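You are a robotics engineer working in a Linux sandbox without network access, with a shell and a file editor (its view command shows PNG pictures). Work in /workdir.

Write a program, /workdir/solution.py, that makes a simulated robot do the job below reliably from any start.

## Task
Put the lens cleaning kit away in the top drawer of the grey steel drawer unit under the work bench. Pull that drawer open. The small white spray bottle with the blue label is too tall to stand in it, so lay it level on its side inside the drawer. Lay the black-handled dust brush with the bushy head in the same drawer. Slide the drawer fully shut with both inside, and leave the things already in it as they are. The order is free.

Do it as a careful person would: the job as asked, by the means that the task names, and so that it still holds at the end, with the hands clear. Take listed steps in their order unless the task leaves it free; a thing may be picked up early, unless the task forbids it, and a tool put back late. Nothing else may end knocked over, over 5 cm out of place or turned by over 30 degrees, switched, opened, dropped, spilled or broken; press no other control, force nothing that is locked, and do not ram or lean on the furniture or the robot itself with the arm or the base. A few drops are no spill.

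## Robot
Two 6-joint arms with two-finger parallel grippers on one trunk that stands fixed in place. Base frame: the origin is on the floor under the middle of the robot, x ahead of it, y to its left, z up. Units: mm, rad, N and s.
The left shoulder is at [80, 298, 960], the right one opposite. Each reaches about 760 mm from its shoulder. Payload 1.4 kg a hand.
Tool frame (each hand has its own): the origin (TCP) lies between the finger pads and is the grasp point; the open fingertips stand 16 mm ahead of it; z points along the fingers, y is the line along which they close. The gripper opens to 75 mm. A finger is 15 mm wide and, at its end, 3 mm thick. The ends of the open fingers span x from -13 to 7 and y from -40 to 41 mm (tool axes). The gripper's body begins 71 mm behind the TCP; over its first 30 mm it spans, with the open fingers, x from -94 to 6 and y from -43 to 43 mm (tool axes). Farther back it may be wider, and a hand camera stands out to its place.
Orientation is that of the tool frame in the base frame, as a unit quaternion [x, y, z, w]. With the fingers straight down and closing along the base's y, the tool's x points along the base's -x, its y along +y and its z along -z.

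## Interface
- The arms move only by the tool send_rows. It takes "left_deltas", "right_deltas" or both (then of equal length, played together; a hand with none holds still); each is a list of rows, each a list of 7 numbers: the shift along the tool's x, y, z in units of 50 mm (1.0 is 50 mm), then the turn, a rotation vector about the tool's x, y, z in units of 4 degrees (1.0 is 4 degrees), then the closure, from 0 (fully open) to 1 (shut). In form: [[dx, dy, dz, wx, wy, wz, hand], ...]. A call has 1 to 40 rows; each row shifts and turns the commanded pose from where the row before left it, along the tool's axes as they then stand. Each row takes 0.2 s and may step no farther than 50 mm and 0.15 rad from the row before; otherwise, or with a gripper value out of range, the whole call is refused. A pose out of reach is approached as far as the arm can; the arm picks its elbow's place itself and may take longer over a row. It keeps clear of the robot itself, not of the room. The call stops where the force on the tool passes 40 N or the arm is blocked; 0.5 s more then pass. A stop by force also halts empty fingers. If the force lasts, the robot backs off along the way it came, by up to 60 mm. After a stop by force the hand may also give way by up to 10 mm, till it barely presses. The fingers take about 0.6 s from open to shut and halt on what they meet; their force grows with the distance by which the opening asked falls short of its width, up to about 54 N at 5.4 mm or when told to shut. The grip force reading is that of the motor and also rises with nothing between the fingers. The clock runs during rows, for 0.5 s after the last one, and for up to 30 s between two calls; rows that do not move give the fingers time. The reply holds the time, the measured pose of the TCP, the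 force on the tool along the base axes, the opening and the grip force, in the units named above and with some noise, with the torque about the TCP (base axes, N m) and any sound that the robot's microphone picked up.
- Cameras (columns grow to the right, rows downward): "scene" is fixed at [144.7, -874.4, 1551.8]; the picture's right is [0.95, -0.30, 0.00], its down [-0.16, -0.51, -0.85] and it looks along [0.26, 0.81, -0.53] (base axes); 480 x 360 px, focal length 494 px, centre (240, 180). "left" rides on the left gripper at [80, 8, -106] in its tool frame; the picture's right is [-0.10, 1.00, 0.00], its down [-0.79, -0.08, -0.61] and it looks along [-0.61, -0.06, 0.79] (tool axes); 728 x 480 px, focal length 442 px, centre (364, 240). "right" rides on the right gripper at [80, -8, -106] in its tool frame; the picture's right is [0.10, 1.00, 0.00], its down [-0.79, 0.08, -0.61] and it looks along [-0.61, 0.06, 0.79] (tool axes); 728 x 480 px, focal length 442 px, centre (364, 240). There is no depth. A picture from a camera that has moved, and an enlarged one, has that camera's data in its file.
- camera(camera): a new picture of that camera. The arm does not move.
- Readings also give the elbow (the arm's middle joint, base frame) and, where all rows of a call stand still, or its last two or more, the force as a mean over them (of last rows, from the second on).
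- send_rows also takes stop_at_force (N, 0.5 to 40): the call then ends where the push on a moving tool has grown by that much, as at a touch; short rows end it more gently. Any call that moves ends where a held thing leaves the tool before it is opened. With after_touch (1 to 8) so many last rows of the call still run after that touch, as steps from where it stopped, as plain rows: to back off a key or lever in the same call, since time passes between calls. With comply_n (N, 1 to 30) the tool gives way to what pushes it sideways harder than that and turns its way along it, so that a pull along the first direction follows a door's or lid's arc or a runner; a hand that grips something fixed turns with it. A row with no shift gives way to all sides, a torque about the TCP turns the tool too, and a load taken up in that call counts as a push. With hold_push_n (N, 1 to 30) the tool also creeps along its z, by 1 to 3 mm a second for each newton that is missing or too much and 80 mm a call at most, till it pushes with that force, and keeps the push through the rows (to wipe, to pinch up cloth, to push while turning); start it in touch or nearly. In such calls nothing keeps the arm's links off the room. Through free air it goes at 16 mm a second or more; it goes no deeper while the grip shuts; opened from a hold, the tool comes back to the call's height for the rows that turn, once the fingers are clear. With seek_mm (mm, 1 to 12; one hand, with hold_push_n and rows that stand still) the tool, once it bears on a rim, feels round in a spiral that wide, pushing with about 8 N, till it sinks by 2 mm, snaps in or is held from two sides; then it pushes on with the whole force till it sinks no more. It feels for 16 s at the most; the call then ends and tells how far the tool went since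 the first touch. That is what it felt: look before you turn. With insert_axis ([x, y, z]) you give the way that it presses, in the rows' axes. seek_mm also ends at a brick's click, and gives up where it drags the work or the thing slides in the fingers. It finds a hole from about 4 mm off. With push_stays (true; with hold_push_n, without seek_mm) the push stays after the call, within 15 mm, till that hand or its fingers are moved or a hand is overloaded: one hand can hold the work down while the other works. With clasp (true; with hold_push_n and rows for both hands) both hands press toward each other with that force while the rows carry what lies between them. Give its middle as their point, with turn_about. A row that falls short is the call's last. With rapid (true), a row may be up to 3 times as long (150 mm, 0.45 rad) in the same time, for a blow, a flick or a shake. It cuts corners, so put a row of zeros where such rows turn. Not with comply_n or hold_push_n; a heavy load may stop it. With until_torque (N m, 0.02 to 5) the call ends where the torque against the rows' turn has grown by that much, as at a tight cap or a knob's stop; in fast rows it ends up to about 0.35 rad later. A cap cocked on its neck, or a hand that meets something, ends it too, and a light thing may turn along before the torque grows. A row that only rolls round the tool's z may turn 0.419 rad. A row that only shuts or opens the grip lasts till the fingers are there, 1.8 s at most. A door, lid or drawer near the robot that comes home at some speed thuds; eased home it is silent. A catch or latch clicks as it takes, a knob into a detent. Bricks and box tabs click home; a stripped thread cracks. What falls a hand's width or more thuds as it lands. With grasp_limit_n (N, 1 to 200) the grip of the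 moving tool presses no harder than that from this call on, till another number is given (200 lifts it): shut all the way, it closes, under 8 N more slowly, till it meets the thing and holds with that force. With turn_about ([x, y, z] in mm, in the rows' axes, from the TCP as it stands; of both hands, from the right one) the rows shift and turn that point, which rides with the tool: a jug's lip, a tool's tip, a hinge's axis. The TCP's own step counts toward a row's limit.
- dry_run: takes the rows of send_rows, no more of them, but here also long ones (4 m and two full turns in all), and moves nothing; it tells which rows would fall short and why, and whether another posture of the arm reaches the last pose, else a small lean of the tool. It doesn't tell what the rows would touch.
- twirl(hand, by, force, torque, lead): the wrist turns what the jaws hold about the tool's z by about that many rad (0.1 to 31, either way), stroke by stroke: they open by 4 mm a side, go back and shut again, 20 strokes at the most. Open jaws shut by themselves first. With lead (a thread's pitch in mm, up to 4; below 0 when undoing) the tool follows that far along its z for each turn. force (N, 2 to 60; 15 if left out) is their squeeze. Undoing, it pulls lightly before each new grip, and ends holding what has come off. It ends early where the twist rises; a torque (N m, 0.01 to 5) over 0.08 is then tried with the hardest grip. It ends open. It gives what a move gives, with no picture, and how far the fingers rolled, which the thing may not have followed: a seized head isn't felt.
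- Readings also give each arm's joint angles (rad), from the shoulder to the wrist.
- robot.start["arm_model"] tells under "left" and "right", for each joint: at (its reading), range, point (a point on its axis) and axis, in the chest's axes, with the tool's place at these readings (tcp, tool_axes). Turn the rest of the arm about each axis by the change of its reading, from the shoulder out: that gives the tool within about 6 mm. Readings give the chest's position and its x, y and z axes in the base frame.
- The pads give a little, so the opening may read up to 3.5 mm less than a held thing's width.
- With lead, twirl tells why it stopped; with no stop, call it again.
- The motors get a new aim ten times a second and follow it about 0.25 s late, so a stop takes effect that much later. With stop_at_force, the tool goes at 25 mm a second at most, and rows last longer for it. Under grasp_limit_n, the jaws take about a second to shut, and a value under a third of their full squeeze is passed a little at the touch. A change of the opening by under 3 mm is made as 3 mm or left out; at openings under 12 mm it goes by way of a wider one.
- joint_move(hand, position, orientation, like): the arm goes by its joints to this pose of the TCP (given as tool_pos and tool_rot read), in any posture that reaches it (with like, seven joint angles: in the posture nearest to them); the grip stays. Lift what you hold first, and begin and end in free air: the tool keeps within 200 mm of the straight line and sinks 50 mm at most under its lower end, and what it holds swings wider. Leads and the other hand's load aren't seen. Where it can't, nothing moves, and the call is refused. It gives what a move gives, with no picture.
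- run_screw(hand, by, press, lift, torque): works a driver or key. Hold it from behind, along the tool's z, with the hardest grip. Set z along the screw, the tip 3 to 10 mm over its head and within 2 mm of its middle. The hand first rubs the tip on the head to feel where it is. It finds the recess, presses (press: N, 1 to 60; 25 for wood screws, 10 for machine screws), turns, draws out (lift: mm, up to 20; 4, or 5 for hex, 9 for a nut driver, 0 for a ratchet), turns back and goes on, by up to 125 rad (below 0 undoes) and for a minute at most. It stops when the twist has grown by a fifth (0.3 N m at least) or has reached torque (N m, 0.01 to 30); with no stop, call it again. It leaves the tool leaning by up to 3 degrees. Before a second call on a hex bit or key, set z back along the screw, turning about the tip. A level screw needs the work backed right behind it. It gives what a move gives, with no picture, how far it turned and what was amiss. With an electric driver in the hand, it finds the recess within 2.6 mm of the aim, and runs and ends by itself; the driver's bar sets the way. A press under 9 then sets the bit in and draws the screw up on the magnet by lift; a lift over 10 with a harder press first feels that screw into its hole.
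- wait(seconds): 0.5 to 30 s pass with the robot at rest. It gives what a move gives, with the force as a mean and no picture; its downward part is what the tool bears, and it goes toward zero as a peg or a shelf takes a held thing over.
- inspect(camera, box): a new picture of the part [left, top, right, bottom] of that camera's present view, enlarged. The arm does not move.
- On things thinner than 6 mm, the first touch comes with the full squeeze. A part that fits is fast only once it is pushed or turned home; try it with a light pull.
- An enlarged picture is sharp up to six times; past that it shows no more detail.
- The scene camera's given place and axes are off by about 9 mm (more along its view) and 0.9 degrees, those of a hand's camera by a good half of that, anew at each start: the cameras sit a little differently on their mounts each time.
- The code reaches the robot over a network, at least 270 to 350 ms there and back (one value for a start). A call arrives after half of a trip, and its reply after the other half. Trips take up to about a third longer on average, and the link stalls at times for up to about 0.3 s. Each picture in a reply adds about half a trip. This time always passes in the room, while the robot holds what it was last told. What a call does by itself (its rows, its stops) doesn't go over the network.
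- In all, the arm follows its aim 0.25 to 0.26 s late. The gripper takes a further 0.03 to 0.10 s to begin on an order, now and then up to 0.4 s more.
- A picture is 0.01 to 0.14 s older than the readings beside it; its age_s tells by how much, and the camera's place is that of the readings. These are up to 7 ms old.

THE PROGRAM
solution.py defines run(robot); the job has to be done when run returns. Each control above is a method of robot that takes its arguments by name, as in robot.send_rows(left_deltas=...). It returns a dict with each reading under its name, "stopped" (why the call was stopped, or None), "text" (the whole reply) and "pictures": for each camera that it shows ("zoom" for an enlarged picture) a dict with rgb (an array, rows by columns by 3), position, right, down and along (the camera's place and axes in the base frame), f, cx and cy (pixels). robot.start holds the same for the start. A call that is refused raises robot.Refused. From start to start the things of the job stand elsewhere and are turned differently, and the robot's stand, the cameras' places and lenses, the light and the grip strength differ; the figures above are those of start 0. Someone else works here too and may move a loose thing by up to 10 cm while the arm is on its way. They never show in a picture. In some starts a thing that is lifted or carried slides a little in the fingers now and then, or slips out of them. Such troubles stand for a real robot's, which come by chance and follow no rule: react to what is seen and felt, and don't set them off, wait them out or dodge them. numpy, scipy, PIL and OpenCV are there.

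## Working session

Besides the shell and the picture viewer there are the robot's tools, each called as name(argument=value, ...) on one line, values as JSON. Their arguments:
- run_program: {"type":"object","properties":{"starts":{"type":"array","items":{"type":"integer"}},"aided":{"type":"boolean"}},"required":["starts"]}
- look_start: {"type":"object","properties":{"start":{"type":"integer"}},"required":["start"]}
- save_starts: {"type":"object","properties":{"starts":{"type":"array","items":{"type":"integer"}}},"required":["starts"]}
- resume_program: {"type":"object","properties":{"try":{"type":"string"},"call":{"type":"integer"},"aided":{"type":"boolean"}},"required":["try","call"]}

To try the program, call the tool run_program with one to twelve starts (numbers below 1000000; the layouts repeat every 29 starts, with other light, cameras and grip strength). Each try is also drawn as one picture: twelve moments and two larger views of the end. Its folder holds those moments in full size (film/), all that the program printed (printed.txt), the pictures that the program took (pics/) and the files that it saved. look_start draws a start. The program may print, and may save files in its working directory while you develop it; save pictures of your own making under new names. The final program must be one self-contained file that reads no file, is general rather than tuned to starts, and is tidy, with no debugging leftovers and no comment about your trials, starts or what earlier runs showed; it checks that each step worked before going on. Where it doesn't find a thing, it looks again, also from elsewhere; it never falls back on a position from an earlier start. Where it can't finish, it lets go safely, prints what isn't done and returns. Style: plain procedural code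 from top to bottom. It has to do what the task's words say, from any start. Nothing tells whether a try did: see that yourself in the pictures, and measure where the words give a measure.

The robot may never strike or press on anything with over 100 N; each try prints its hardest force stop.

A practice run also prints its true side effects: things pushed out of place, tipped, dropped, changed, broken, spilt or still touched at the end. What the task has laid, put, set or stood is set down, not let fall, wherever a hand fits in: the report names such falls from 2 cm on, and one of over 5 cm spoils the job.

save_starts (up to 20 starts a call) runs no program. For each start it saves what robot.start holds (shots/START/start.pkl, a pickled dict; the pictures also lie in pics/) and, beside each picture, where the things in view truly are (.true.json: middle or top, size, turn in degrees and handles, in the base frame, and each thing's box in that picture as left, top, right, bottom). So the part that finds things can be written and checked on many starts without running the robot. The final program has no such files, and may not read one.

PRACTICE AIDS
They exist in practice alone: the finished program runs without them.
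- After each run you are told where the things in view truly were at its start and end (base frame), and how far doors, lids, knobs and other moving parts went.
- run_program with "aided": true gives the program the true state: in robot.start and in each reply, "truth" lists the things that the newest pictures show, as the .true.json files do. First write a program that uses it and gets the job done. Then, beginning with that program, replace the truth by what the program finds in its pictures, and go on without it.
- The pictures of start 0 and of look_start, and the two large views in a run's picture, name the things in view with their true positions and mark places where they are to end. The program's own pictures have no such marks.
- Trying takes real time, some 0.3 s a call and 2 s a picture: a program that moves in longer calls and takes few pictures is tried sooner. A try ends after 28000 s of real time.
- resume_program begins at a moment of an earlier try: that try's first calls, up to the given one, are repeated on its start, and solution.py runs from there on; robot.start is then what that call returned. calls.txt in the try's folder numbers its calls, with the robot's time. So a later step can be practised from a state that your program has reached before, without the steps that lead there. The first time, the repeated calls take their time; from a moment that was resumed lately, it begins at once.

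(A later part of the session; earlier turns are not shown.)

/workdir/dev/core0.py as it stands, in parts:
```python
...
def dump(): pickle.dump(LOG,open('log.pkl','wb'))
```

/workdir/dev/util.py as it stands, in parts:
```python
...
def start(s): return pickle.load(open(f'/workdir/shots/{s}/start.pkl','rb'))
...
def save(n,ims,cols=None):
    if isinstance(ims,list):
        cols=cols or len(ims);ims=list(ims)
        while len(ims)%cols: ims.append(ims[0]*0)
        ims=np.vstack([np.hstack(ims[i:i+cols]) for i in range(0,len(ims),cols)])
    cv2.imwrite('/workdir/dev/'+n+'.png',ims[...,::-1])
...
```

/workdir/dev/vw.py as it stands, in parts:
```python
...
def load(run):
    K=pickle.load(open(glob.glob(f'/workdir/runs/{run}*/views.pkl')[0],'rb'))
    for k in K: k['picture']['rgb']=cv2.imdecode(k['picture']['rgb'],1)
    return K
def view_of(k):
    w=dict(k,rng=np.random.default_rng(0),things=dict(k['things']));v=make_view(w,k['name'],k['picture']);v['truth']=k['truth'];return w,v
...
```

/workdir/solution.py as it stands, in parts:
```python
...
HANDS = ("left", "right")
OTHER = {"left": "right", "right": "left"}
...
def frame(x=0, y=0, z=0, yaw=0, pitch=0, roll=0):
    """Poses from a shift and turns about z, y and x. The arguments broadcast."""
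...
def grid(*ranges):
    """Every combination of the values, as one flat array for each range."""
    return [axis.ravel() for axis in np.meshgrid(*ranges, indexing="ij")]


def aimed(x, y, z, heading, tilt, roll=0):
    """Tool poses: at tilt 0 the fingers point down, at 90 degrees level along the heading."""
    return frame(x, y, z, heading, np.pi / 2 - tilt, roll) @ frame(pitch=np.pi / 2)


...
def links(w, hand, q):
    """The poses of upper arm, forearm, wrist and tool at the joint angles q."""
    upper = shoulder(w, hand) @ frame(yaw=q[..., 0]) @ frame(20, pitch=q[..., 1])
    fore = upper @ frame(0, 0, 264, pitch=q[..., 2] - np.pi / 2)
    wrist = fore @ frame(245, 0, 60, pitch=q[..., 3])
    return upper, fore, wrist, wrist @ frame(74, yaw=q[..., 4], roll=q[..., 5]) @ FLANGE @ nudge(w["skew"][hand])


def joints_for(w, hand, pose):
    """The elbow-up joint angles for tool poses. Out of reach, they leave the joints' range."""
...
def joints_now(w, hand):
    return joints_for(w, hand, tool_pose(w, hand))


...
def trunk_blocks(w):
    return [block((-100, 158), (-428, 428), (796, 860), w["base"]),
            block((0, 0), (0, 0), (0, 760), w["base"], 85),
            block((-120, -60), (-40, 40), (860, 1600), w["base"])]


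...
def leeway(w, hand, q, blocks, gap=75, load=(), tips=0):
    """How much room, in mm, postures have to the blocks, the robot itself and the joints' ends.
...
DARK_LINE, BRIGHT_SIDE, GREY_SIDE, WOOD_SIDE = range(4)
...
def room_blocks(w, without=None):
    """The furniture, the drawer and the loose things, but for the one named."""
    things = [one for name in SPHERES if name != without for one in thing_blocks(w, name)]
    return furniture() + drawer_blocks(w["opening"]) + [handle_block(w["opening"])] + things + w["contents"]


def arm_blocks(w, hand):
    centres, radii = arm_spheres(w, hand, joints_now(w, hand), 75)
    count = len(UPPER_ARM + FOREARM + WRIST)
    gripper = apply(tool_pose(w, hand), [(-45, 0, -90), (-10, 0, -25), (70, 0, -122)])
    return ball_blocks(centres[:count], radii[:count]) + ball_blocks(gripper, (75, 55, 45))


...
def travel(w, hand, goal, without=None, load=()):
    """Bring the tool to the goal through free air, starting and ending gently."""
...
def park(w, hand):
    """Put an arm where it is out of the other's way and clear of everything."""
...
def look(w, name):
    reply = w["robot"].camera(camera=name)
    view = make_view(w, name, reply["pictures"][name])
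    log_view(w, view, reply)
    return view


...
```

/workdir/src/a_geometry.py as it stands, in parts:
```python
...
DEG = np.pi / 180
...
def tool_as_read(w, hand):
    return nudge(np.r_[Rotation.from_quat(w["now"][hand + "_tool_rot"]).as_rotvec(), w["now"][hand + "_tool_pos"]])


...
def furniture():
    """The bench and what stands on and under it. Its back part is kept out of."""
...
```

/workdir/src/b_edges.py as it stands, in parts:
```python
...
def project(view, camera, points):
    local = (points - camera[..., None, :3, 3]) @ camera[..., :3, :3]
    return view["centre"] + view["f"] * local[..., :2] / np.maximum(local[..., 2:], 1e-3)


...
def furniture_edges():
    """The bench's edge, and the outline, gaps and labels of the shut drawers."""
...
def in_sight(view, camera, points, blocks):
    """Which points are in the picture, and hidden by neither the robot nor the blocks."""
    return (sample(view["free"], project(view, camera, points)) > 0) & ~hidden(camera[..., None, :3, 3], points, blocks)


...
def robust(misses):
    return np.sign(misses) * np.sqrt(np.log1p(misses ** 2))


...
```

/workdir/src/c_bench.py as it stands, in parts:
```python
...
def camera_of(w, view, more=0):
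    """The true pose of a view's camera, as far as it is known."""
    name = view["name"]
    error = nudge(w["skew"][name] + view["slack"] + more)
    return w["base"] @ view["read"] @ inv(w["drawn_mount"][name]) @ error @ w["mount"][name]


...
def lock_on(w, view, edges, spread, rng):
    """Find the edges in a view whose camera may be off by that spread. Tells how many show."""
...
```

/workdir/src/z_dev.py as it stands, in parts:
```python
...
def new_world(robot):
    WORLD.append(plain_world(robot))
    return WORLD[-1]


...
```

View /workdir/dev/a.png

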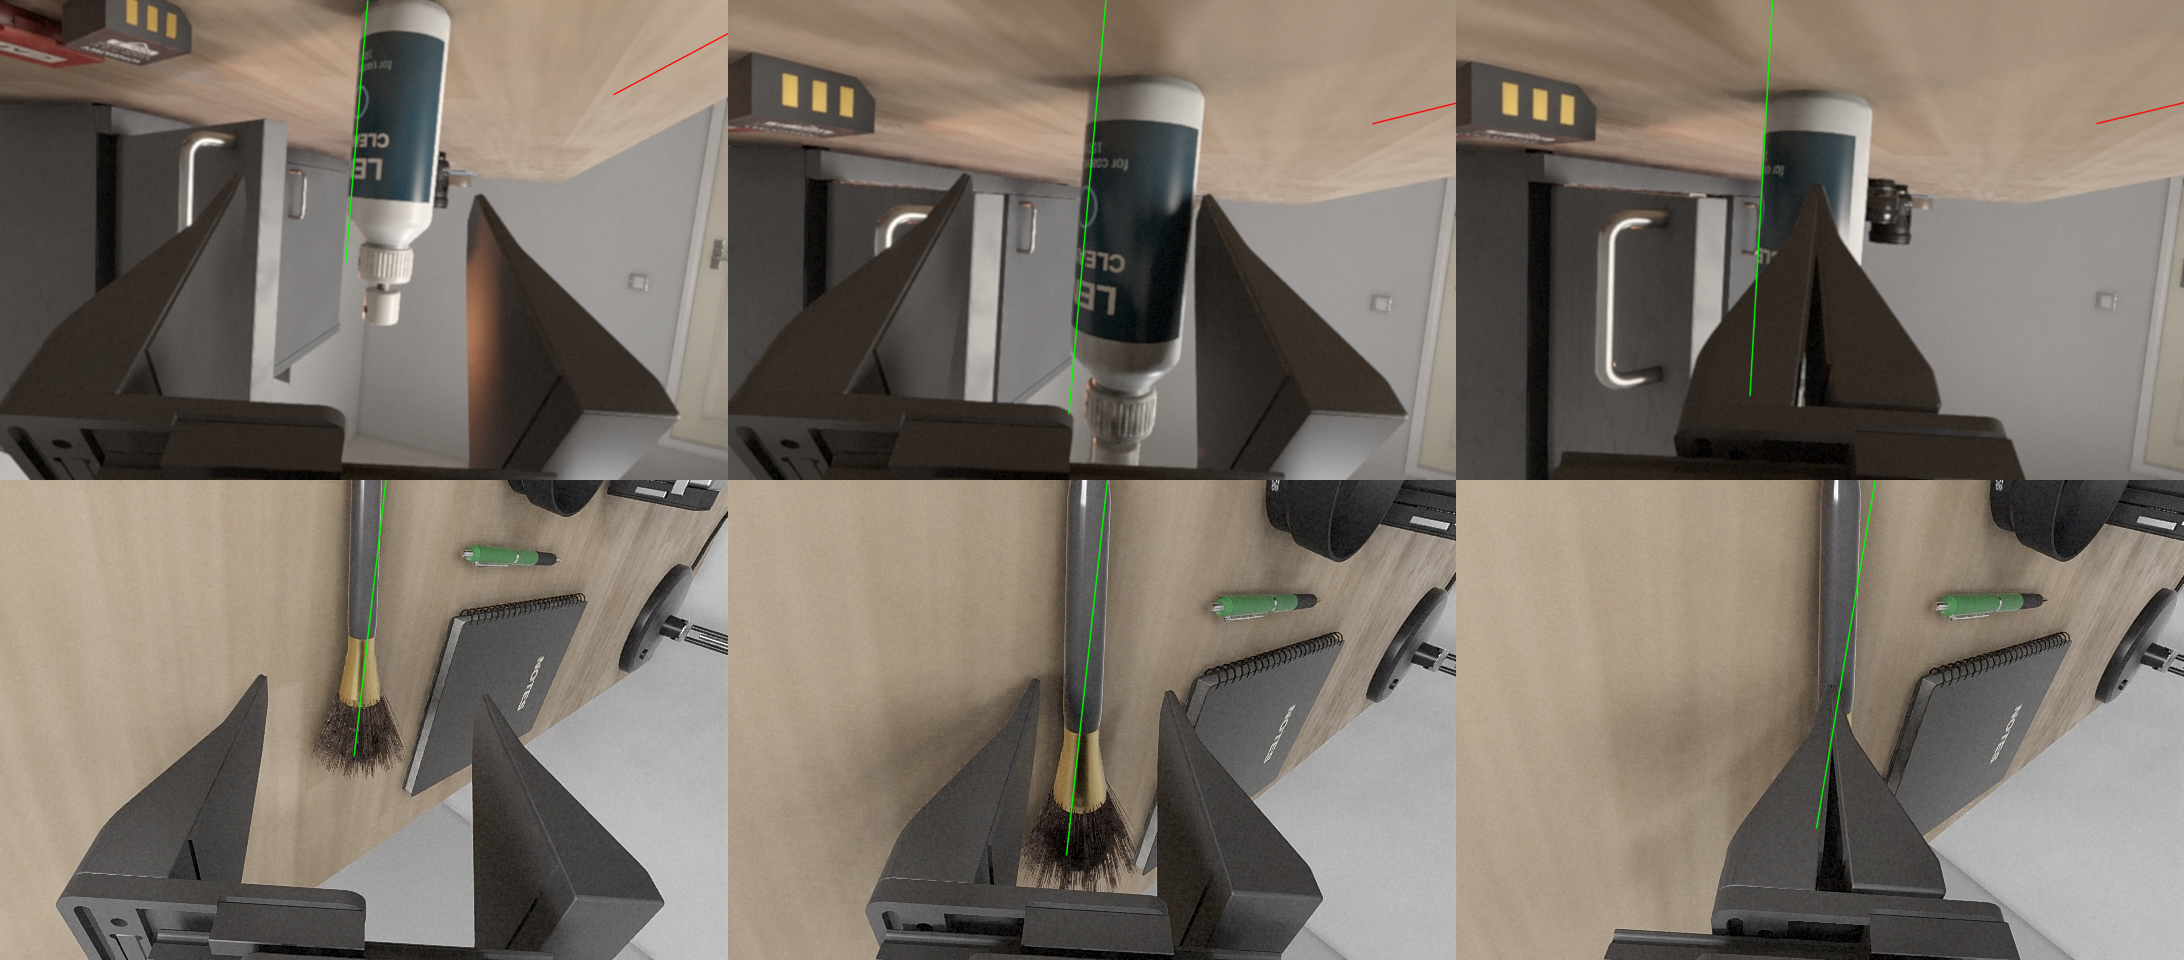

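```bash
cd /workdir; grep -A1 -E "found|calibrated" runs/010_start28/printed.txt | grep -v "^--" | cut -c1-200;grep -A1 -E "found|calibrated" runs/010_start5/printed.txt | grep -v "^--" | cut -c1-200; grep -E "drawer|gripped|moved|stroke" runs/010_start28/printed.txt | grep -v view | head -12| cut -c1-200; cd dev; python3 vw.py 3 010_start28:0,1,2,3,4,5,6,7,8
```

```text
0s found left F [-0.1  1.3  0.1] w 75.1
    stand error [-3.7 15.9] 1.3 skew [-1.7  1.3  2.3  3.1 -0.9  2.1] [-0.5 -1.3 -1.4 -2.   0.3  0.9]
6s calibrated left 111 F [-7.5 -5.1  2.3] w 75.1
    stand error [-4.5  9.1] 0.9 skew [-0.8  2.   1.7  1.2 -2.3  3.1] [-0.8 -1.6 -1.9 -3.1 -0.9  0.6]
14s calibrated left 117 F [-4.1  1.9  2.4] w 75.1
    stand error [-3.9 12.4] 1.0 skew [-0.9  1.9  2.5  2.3 -2.7  4. ] [-0.6 -1.4 -1.7 -2.6 -0.3  0.7]
28s calibrated right 0 F [-0.1  2.5 -0.4] w 75.1
    stand error [-3.9 12.4] 1.0 skew [-0.9  1.9  2.5  2.3 -2.7  4. ] [-0.6 -1.4 -1.7 -2.6 -0.3  0.7]
36s calibrated right 62 F [  6.2 -11.6   2.4] w 75.1
    stand error [6.9 4.8] 0.1 skew [-1.   2.1  1.6  9.1  2.5  3.2] [-2.4 -0.6 -5.4 -1.3  5.6 10.3]
0s found left F [ 0.5 -0.4  0.2] w 74.9
    stand error [0.4 0.8] -0.1 skew [-2.1  3.2 -1.4 -0.8  2.6  1.8] [ 0.1 -1.9 -0.4  1.5 -0.9  1. ]
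9s calibrated left 110 F [1.2 0.1 2.1] w 74.9
    stand error [ 0.4 -1.8] -0.3 skew [-1.4  3.2 -2.5  1.2  3.2  3.2] [ 0.  -1.9 -0.6  1.1  0.1  1. ]
18s calibrated left 128 F [-0.4  0.4  0.5] w 74.9
    stand error [-0.1 -8. ] -1.4 skew [-1.4  2.  -3.9  2.7  4.2  4.8] [ 0.  -2.  -1.7 -1.2  1.5  0.9]
31s calibrated right 127 F [-4.4 -5.5  1.2] w 74.9
    stand error [-0.4 -6.8] -1.3 skew [-1.4  1.9 -3.8  2.3  3.9  5.4] [-0.3 -1.8 -1.5  1.9  2.6 -0.1]
35s calibrated right 126 F [ 3.9 -0.3 -2.9] w 74.9
    stand error [ 0.5 -5.8] -1.1 skew [-1.4  1.9 -3.7  2.4  3.6  5.7] [-0.  -1.6 -1.7  1.   2.1  0.4]
55s stroke left 10 [ -2.   0. 595.] [-322.    0.  595.] F [5.5 4.6 0. ] w 75.1
67s at drawer left [0.3 0.2 0.2] F [-2.3 -0.1  3.9] w 40.0
69s gripped left [ 5.1  1.5 10.9] F [-3.3 -0.9  4.2] w 9.6
77s moved left [-2.4  5.5 -4.1] F [ 3.5  0.9 -8.7] w 9.6
78s moved left [-4.9  4.7 -3.9] F [ 3.7  0.7 -3.8] w 9.6
119s gripped right [-1.   0.3 -3.1] F [-2.  -5.2  0.5] w 0.0
184s gripped right [-1.5 -1.8 -9.7] F [-2.1 -2.3  1.3] w 13.3
232s stroke left 10 [-326.9    0.   595. ] [ -2.   0. 595.] F [ 1.6  0.  -2.7] w 74.7
251s at drawer left [ 0.1  0.2 -0.8] F [-1.1  0.4  2.8] w 40.0
252s gripped left [3.3 1.3 5.7] F [-0.8  0.7  2.6] w 9.6
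260s moved left [-0.5 -3.2  4.8] F [-17.7  -5.6  14.3] w 10.0 heard: thud
261s moved left [-0.4 -3.5  4.9] F [-21.2  -4.4  15.6] w 9.6
```

View /workdir/dev/a.png

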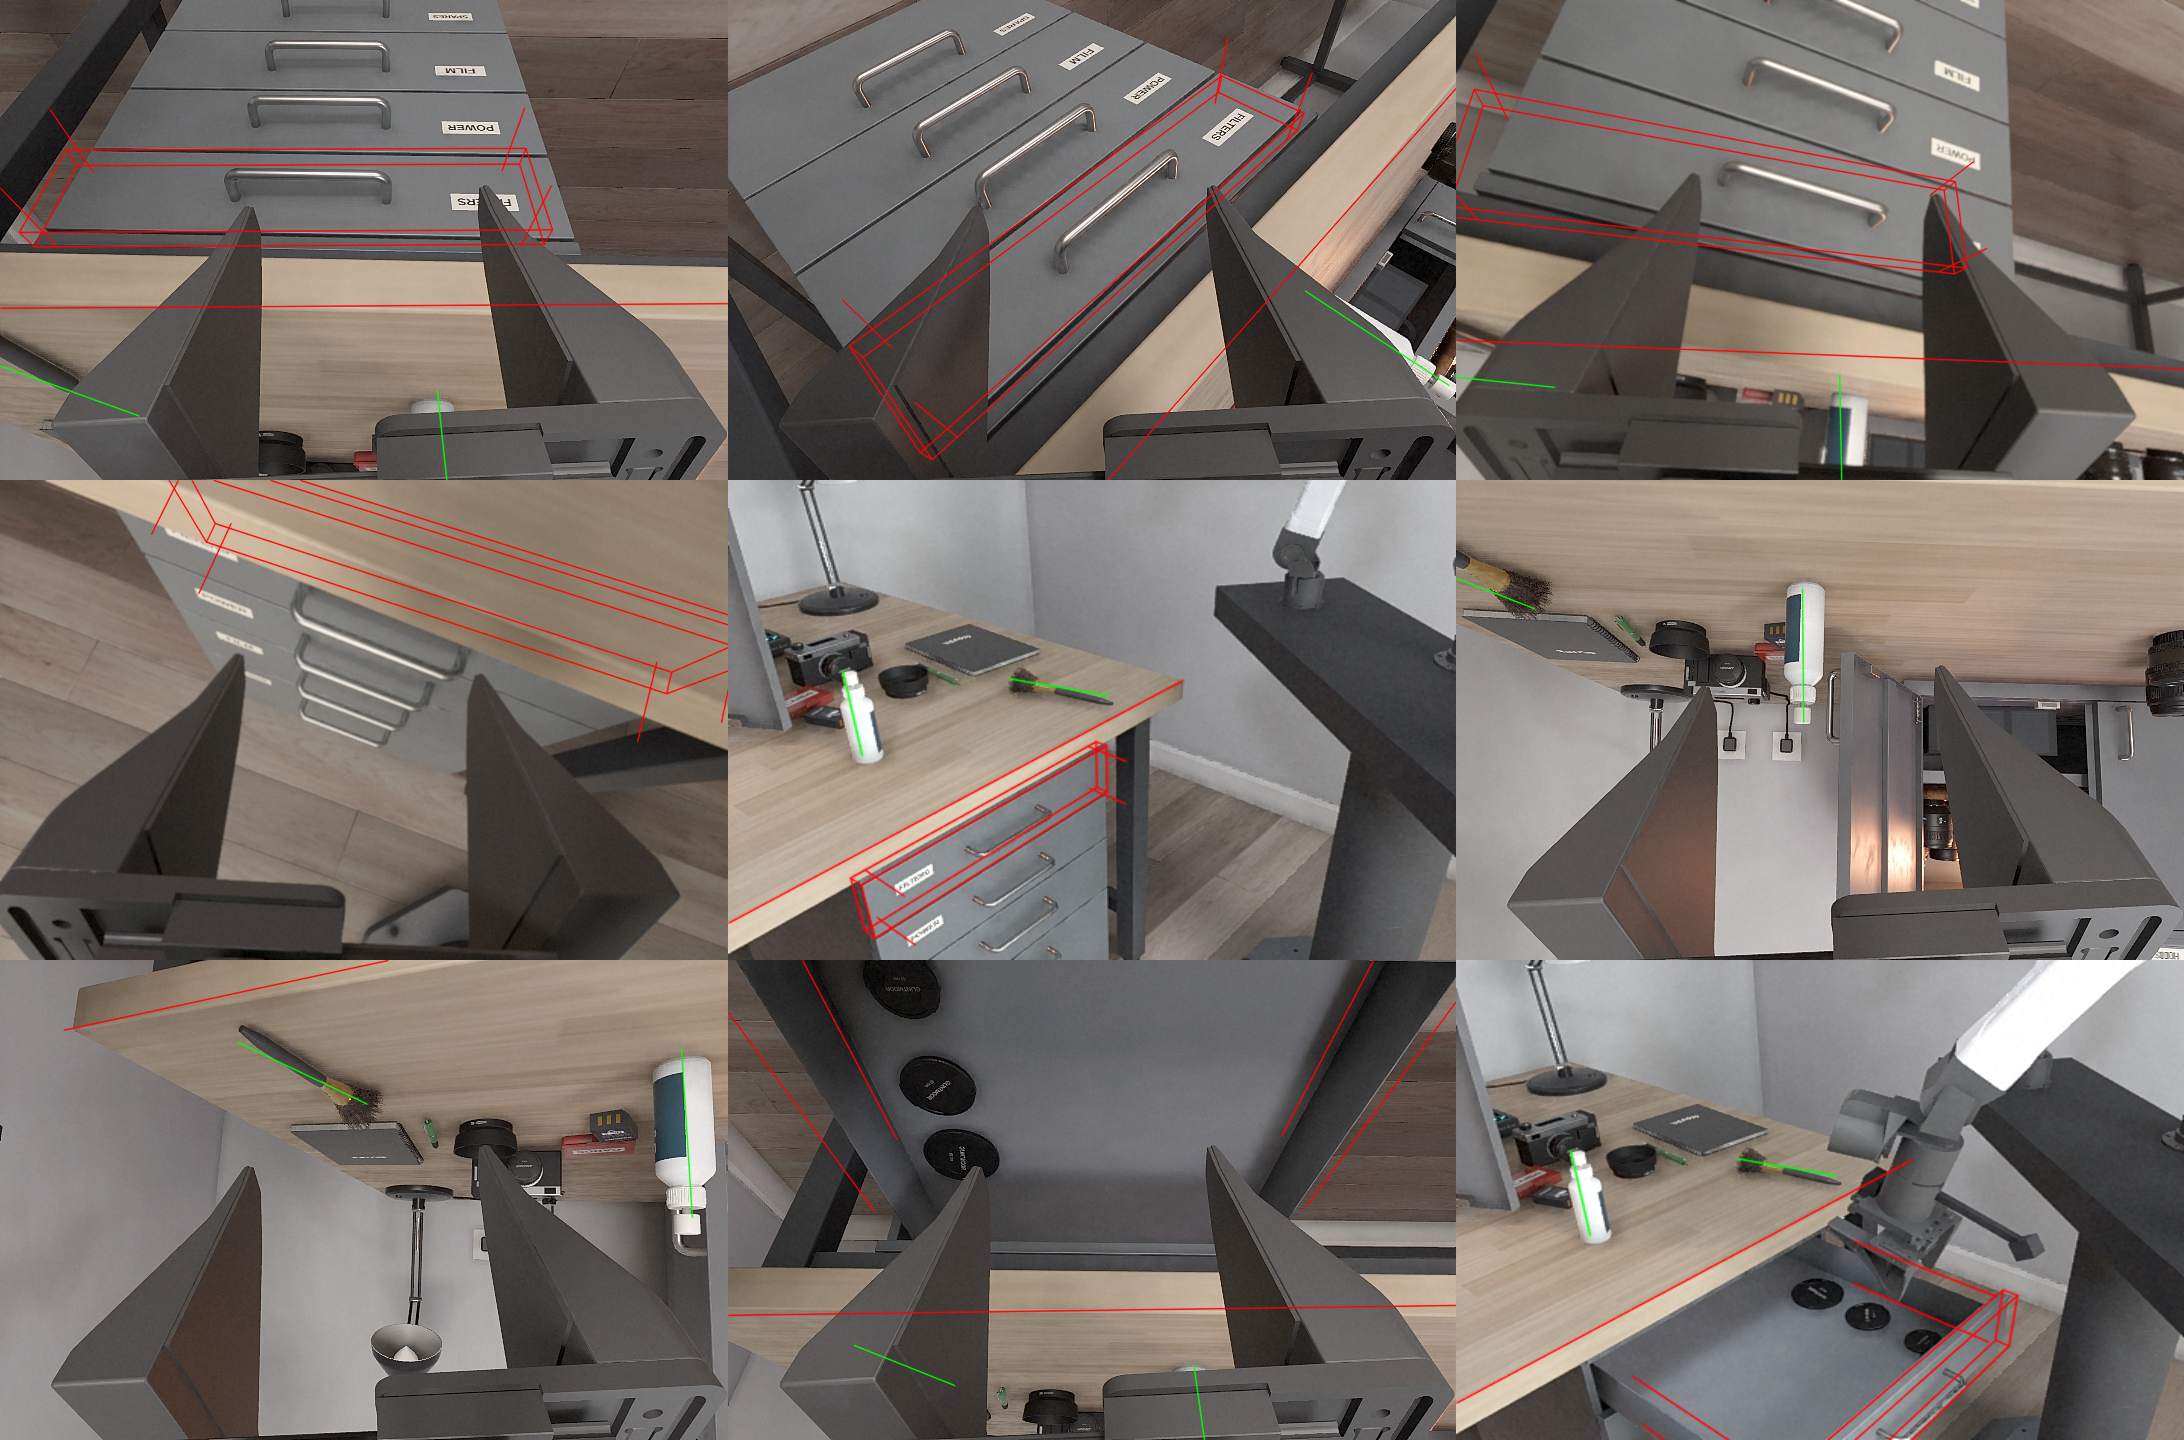

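```bash
cd /workdir/dev; cat > l1.py <<'E'
from vw import *
def show(w,v,k,change=0):
    cam=camera_of(w,v,change);im=big(k['picture'],1,0.7);E=furniture_edges();E=E[in_sight(v,cam,E[:,:3],furniture()[:2])]
    for p in project(v,cam,E[:,:3]): cv2.circle(im,tuple(np.rint(p).astype(int).tolist()),2,(255,0,0),-1)
    if 'matches' in v:
        for p in v['matches'][1]: cv2.circle(im,tuple(np.rint(p).astype(int).tolist()),2,(0,255,0),-1)
    return im
K=load('010_start28');ims=[]
for i in(2,3):
  for seed in range(3):
    w,v=view_of(K[i]);r=[lock_on(w,dict(v),furniture_edges(),np.array([2.5*DEG]*3+[15]*3),np.random.default_rng(s)) for s in range(10)] if seed==0 else ''
    print(i,r,lock_on(w,v,furniture_edges(),np.array([2.5*DEG]*3+[15]*3),np.random.default_rng(seed)));ims.append(show(w,v,K[i]))
save('a',ims,3)
E
python3 l1.py
```

```text
2 [82, 82, 0, 82, 82, 82, 0, 0, 82, 82] 82
2  82
2  0
3 [63, 62, 62, 62, 62, 62, 62, 62, 62, 62] 63
3  62
3  62
```

View /workdir/dev/a.png

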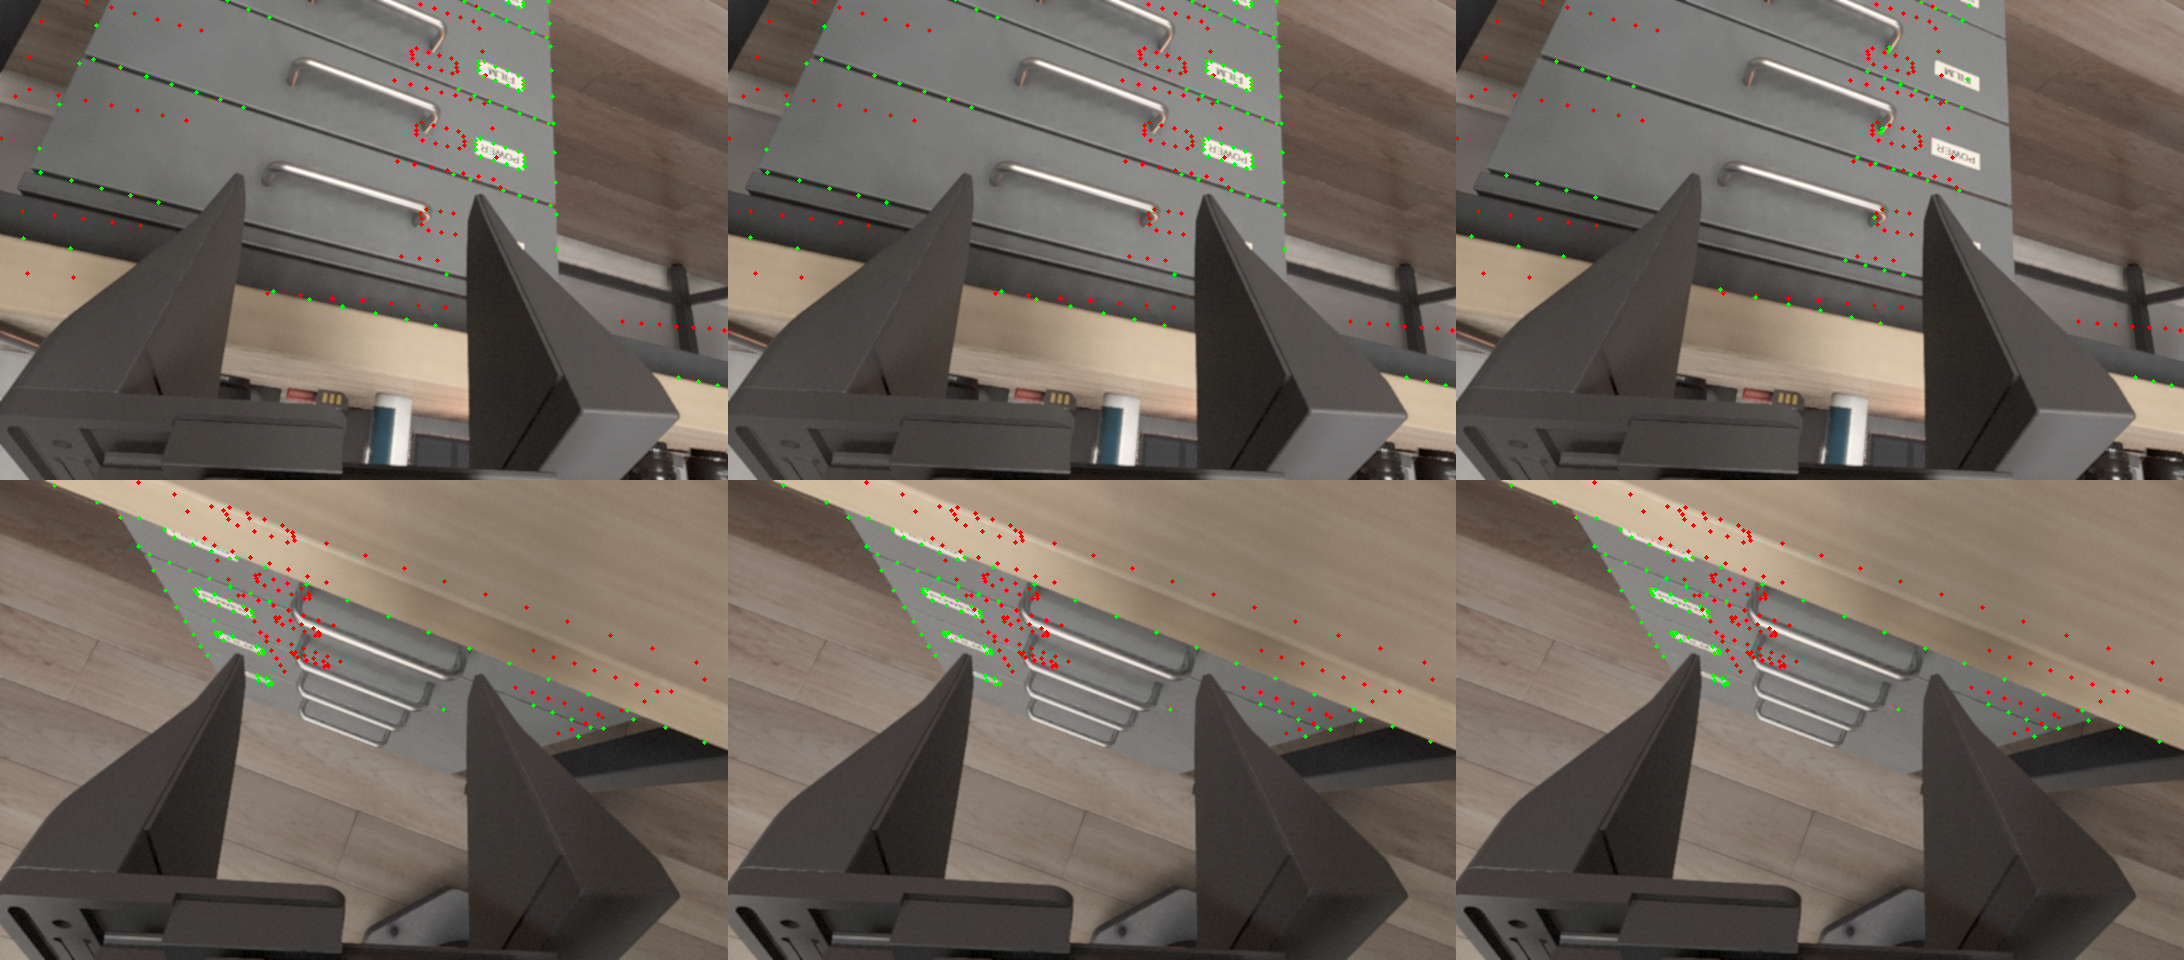

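```bash
cd /workdir; cp src/g_run.py dev/g_run_keep.py; cat > dev/cal_run.py <<'E'


def run(robot):
    w = new_world(robot)
    d = [t for t in robot.start["truth"] if t["name"] == "top drawer"][0]
    h = np.array(d["handles"][0]); ax = np.array(d["centre"]) - h
    w["base"] = inv(frame(h[0], h[1], 0, np.arctan2(ax[1], ax[0])))
    rng = np.random.default_rng(1)
    edges = furniture_edges()
    points = edges[(edges[:, 9] != WOOD_SIDE) & (edges[:, 2] > 300), :3][::3]
    for hand in HANDS:
        look(w, hand)
    for hand in HANDS:
        park(w, OTHER[hand])
        heading, tilt, roll, away = grid(np.arange(-70, 71, 10) * DEG, np.arange(30, 91, 10) * DEG, np.arange(-180, 180, 15) * DEG, (330, 400, 480, 560, 650))
        cameras = aimed(*points.mean(0), heading, tilt) @ frame(z=-away, yaw=roll) @ frame(roll=-14 * DEG)
        q = joints_for(w, hand, cameras @ inv(w["mount"][hand]))
        blocks = room_blocks(w) + arm_blocks(w, OTHER[hand])
        good = leeway(w, hand, q, blocks) > 45
        cameras, q = cameras[good], q[good]
        good = in_sight(w["lens"][hand], cameras, points, furniture()[:2] + trunk_blocks(w)).mean(1) > 0.55
        cameras, q = cameras[good], q[good]
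        far = norm((q - joints_now(w, hand)) * (2, 2, 2, 1, 1, 0.5), axis=1)
        for _ in range(14):
            k = far.argmax()
            far = np.minimum(far, norm((q - q[k]) * (2, 2, 2, 1, 1, 0.5), axis=1))
            try:
                travel(w, hand, links(w, hand, q[k])[3])
            except Trouble as e:
                print(e)
                continue
            look(w, hand)
E
cat src/[a-f]_*.py dev/cal_run.py src/z_dev.py > solution.py; python3 -c "import solution"
```

```text
(no output)
```

run_program(starts=[28,5,38], aided=true)

```text
start 28: the program ran to its end; ended at 212 s after 65 calls; force stops 0; side effects: none; picture: runs/011_start28/film.png
truly, at the start (base frame, mm): top drawer middle [700.0, -203.0, 560.0], slid to 0.0 (shut 0.0, open 380.0); lens cleaner spray middle [753.0, -84.0, 801.0], turned -6.0 degrees; dust brush middle [470.0, -230.0, 756.0], turned -34.0 degrees
truly, at the end (base frame, mm): top drawer middle [700.0, -203.0, 560.0], slid to 0.0 (shut 0.0, open 380.0); lens cleaner spray middle [753.0, -84.0, 801.0], turned -6.0 degrees; dust brush middle [470.0, -230.0, 756.0], turned -34.0 degrees; lens cleaner pump head middle [753.0, -84.0, 875.0], slid to -0.0 (shut 0.0, open 5.0); pen middle [668.0, -364.0, 745.0], turned -56.0 degrees; small lens hood middle [714.0, -305.0, 757.0], turned -130.0 degrees; gear log book middle [608.0, -466.0, 746.0], turned -144.0 degrees
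truly, parts that move: top drawer slides from 0 (shut) to 380 (open) mm: 0 at the start, 0 to 0 on the way, 0 at the end; second drawer slides from 0 (shut) to 380 (open) mm: 0 at the start, 0 to 0 on the way, 0 at the end; lens cleaner pump head slides from 0 (shut) to 5 (open) mm: -0 at the start, -0 to -0 on the way, -0 at the end; third drawer slides from 0 (shut) to 380 (open) mm: 0 at the start, 0 to 0 on the way, 0 at the end

start 5: the program ran to its end; ended at 246 s after 69 calls; force stops 0; side effects: none; picture: runs/011_start5/film.png
truly, at the start (base frame, mm): top drawer middle [767.0, 42.0, 560.0], slid to 0.0 (shut 0.0, open 380.0); lens cleaner spray middle [550.0, 83.0, 801.0], turned 58.0 degrees; dust brush middle [730.0, -103.0, 756.0], turned -81.0 degrees; lens cleaner pump head middle [550.0, 83.0, 875.0], slid to -0.0 (shut 0.0, open 5.0)
truly, at the end (base frame, mm): top drawer middle [767.0, 42.0, 560.0], slid to 0.0 (shut 0.0, open 380.0); lens cleaner spray middle [550.0, 83.0, 801.0], turned 58.0 degrees; dust brush middle [730.0, -103.0, 756.0], turned -81.0 degrees; lens cleaner pump head middle [550.0, 83.0, 875.0], slid to -0.0 (shut 0.0, open 5.0); second drawer middle [767.0, 42.0, 453.0], slid to 0.0 (shut 0.0, open 380.0)
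truly, parts that move: top drawer slides from 0 (shut) to 380 (open) mm: 0 at the start, 0 to 0 on the way, 0 at the end; lens cleaner pump head slides from 0 (shut) to 5 (open) mm: -0 at the start, -0 to -0 on the way, -0 at the end; second drawer slides from 0 (shut) to 380 (open) mm: 0 at the start, 0 to 0 on the way, 0 at the end; third drawer slides from 0 (shut) to 380 (open) mm: 0 at the start, 0 to 0 on the way, 0 at the end

start 38: the program ran to its end; ended at 230 s after 65 calls; force stops 0; side effects: none; picture: runs/011_start38/film.png
truly, at the start (base frame, mm): top drawer middle [661.0, 183.0, 560.0], slid to 0.0 (shut 0.0, open 380.0); lens cleaner spray middle [557.0, 17.0, 801.0], turned 128.0 degrees; dust brush middle [614.0, 128.0, 756.0], turned 172.0 degrees; ultra-wide lens front cap middle [262.0, 647.0, 799.0], turned -69.0 degrees; ultra-wide lens focus ring middle [262.0, 647.0, 787.0], turned to 0.0 degrees (shut 0.0, open 120.0); lens cleaner pump head middle [557.0, 17.0, 875.0], slid to -0.0 (shut 0.0, open 5.0); ultra-wide lens middle [262.0, 647.0, 771.0], turned -69.0 degrees; ultra-wide lens aperture ring middle [262.0, 647.0, 760.0], turned to 0.0 degrees (shut 0.0, open 51.0); right cupboard door middle [624.0, 502.0, 990.0], turned to 118.0 degrees (shut 0.0, open 128.0)
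truly, at the end (base frame, mm): top drawer middle [661.0, 183.0, 560.0], slid to 0.0 (shut 0.0, open 380.0); lens cleaner spray middle [557.0, 17.0, 801.0], turned 128.0 degrees; dust brush middle [614.0, 128.0, 756.0], turned 172.0 degrees; lens cleaner pump head middle [557.0, 17.0, 875.0], slid to -0.0 (shut 0.0, open 5.0); right cupboard door middle [624.0, 502.0, 990.0], turned to 118.0 degrees (shut 0.0, open 128.0)
truly, parts that move: top drawer slides from 0 (shut) to 380 (open) mm: 0 at the start, 0 to 0 on the way, 0 at the end; ultra-wide lens focus ring turns from 0 (shut) to 120 (open) degrees: 0 at the start, 0 to 0 on the way, 0 at the end; lens cleaner pump head slides from 0 (shut) to 5 (open) mm: -0 at the start, -0 to -0 on the way, -0 at the end; ultra-wide lens aperture ring turns from 0 (shut) to 51 (open) degrees: 0 at the start, 0 to 0 on the way, 0 at the end; right cupboard door turns from 0 (shut) to 128 (open) degrees: 118 at the start, 118 to 118 on the way, 118 at the end; second drawer slides from 0 (shut) to 380 (open) mm: 0 at the start, 0 to 0 on the way, 0 at the end; third drawer slides from 0 (shut) to 380 (open) mm: 0 at the start, 0 to 0 on the way, 0 at the end; cupboard wing latch turns from 0 (shut) to 90 (open) degrees: 90 at the start, 90 to 90 on the way, 90 at the end
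```

```bash
cd /workdir/dev; cat > c1.py <<'E'
from vw import *
def solve(k):
    w,v=view_of(k);best=(0,None);E=furniture_edges()
    for s in range(6):
        u=dict(v);n=lock_on(w,u,E,np.array([3*DEG]*3+[15]*3),np.random.default_rng(s))
        if n>best[0]: best=(n,u)
    n,u=best
    if n<50: return None
    P,seen,nor=u['matches']
    f=lambda c:((project(u,camera_of(w,u,c),P)-seen)*nor).sum(1)
    c=least_squares(f,np.zeros(6),x_scale=[.01]*3+[5]*3).x;r=least_squares(lambda c:robust(f(c)),c,x_scale=[.01]*3+[5]*3)
    h=k['name'];sd=np.sqrt(np.diag(inv(r.jac.T@r.jac)))*np.std(f(r.x))
    return dict(hand=h,n=n,c=r.x,sd=sd,rms=np.std(f(r.x)),q=joints_now(w,h),now=k['now'],tool=tool_as_read(w,h),view={x:u[x] for x in('name','read','f','centre','matches','slack')},w={x:w[x] for x in('base','mount','drawn_mount')})
if __name__=='__main__':
    from multiprocessing import Pool
    out={}
    for run in sys.argv[1:]:
        out[run]=R=[r for r in Pool(2).map(solve,load(run)) if r]
        print(run)
        if run==sys.argv[1]:
          for r in sorted(R,key=lambda r:r['hand']): print(r['hand'][0],r['n'],'%.2f'%r['rms'],'tool',r['c'][:3]/DEG,r['c'][3:],'base',r['tool'][:3,:3]@r['c'][:3]/DEG,r['tool'][:3,:3]@r['c'][3:],'sd',r['sd'][3:],'q',r['q'])
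    pickle.dump(out,open('cal.pkl','wb'))
E
OMP_NUM_THREADS=1 python3 c1.py 011_start28 011_start5 011_start38
```

```text
011_start28
l 125 0.28 tool [-1.8  1.4  1. ] [-0.1  4.8  3.3] base [ 1.8  1.4 -1. ] [ 0.2  4.8 -3.3] sd [0.4 0.4 0.2] q [-0.5  0.2  1.7  1.3  0.  -0.5]
l 92 0.61 tool [ 0.4  1.2 -0.6] [-4.6  5.3 13.2] base [ 0.   1.1 -0.7] [13.2 -5.7 -4.3] sd [1.1 1.1 0.4] q [ 0.5  1.7  2.  -1.1 -1.2  0.4]
l 109 0.64 tool [-0.4  0.  -0.7] [ 1.  -3.8  4.7] base [-0.4  0.8 -0.1] [ 5.  -3.2 -1.6] sd [0.5 0.7 0.8] q [ 0.4  1.6  0.8  1.1 -1.3 -1.5]
l 87 0.62 tool [1.1 2.2 3.2] [10.  -0.1 11.7] base [ 3.9  1.1 -0. ] [ 9.6  9.4 -7.6] sd [0.5 0.5 0.4] q [-0.9  1.3  2.  -0.9  0.7  0.9]
l 103 0.61 tool [ 1.7 -0.  -0.3] [ 4.  -5.3  8.5] base [ 0.1  1.7 -0.5] [  1.3  -0.8 -10.7] sd [1.1 1.3 0.8] q [ 0.3  0.3  2.6 -0.4 -0.6  1.7]
l 124 0.33 tool [1.4 2.2 3.2] [ 3.9 -4.4  8.1] base [4.1 0.  0. ] [ 5.2  5.4 -6.5] sd [0.4 0.2 0.4] q [-1.   0.1  2.6 -0.1  0.7  1.3]
l 115 0.44 tool [-0.1  1.4 -0. ] [0.6 0.3 3.5] base [-1.   0.2 -0.9] [ 0.3 -3.3 -1.4] sd [0.6 1.2 0.9] q [ 0.5  0.9  1.8  0.8 -1.1 -0.4]
l 117 0.36 tool [1.1 2.5 0.9] [7.8 0.2 2.2] base [ 2.   1.9 -0.7] [-2.5  7.1 -3.2] sd [0.3 0.4 0.4] q [-0.4  1.   0.7  1.3 -0.   0.8]
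l 84 0.57 tool [-1.4 -0.9  0.3] [-5.3  6.3  7.9] base [1.5 0.8 0.1] [  2.9   0.4 -11. ] sd [1.1 1.1 1.2] q [-0.2  1.   2.4 -1.1 -0.5 -1.5]
l 94 0.41 tool [-1.3 -0.9 -0.2] [-4.2  2.1  5. ] base [ 1.2  1.1 -0.2] [ 1.5 -0.9 -6.6] sd [0.2 0.3 0.3] q [-0.1  1.4  1.4 -0.4 -0.8 -1.8]
l 94 0.30 tool [-1.3 -0.7  0.2] [-1.8  8.5  4.5] base [ 1.2  0.8 -0.2] [-4.   0.2 -9. ] sd [0.9 1.  1.2] q [-0.2 -0.1  2.6 -0.  -0.5 -1.5]
l 67 0.47 tool [ 1.8  0.5 -0.9] [0.2 1.7 9.6] base [ 0.7  1.9 -0.6] [ 4.8 -7.2 -4.3] sd [0.7 0.3 0.3] q [ 0.3  1.5  1.3  0.1 -1.   1.8]
l 97 0.68 tool [2.4 0.8 0.7] [ 6.9 -6.8  4.6] base [ 2.1  1.6 -0.3] [ 0.3  7.2 -8. ] sd [0.5 0.7 0.9] q [-0.3  0.7  2.  -0.1 -0.2  1.7]
l 84 0.38 tool [-2.1 -1.4  2.2] [-7.8  7.5 14.6] base [ 3.3  0.6 -0.6] [  8.    7.6 -14.4] sd [1.  0.3 0.6] q [-0.8  0.7  2.1 -0.2  0.3 -1.7]
r 104 0.29 tool [ 5.7 -1.6 -3.8] [-16.5 -15.8  15.5] base [-5.9  2.8  2.6] [  4.3 -15.  -22.7] sd [0.3 0.4 0.2] q [ 0.7 -0.1  2.4  0.2  0.   1.7]
r 84 0.31 tool [-4.1 -0.4 -8.7] [ 0.1  8.9 25.5] base [-9.   2.6  2.1] [ 17.7 -12.7 -16. ] sd [0.3 0.5 0.7] q [ 1.2  0.5  1.8  0.6 -0.9 -1.8]
r 81 0.35 tool [-2.9  0.3 -9.4] [-1.2  3.8 26.1] base [-9.2  3.2  1.7] [ 19.7 -12.2 -12.6] sd [0.1 0.3 0.3] q [ 1.2  1.5  0.9  0.8 -1.1 -1.7]
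r 81 0.64 tool [ 5.2 -0.1 -7.1] [-13.8 -23.2  17.6] base [-7.8  2.9  2.9] [  9.  -25.5 -17.6] sd [0.5 0.4 0.2] q [ 0.9  0.9  2.2 -0.4 -0.5  1.5]
r 57 0.51 tool [ 4.8  2.  -2.4] [ -4.2 -11.5   8.6] base [-3.2  3.5  3.3] [ -1.6  -8.1 -12.4] sd [0.7 1.4 1.3] q [0.4 0.3 1.6 0.9 0.3 1. ]
r 54 0.81 tool [ 4.  -2.6 -8.1] [-13.4 -20.7  16.7] base [-8.4  3.   3. ] [  1.4 -24.4 -16.9] sd [1.1 1.1 0.6] q [ 0.9  1.2  1.4  0.1 -0.6  1.8]
r 78 0.33 tool [-3.1  2.5 -8.2] [ 7.   0.4 23.2] base [-8.4  2.9  2. ] [ 18.7 -12.4  -9.1] sd [0.2 0.8 0.4] q [ 1.2  0.9  1.2  1.2 -0.9 -1. ]
r 70 0.98 tool [ 4.2  0.3 -8.4] [ -6.3 -22.   22.6] base [-8.3  3.5  2.7] [ 12.1 -28.8  -7.6] sd [1.2 1.3 0.5] q [ 1.   1.5  0.9  0.7 -0.8  1.2]
r 83 0.51 tool [ 0.5  4.2 -7.4] [ 10.4 -16.8  23.1] base [-7.3  3.4  2.8] [ 18.6 -22.4  -8.5] sd [1.8 0.3 1.6] q [ 1.   0.9  1.8  0.3 -0.7 -0.1]
011_start5
011_start38
```

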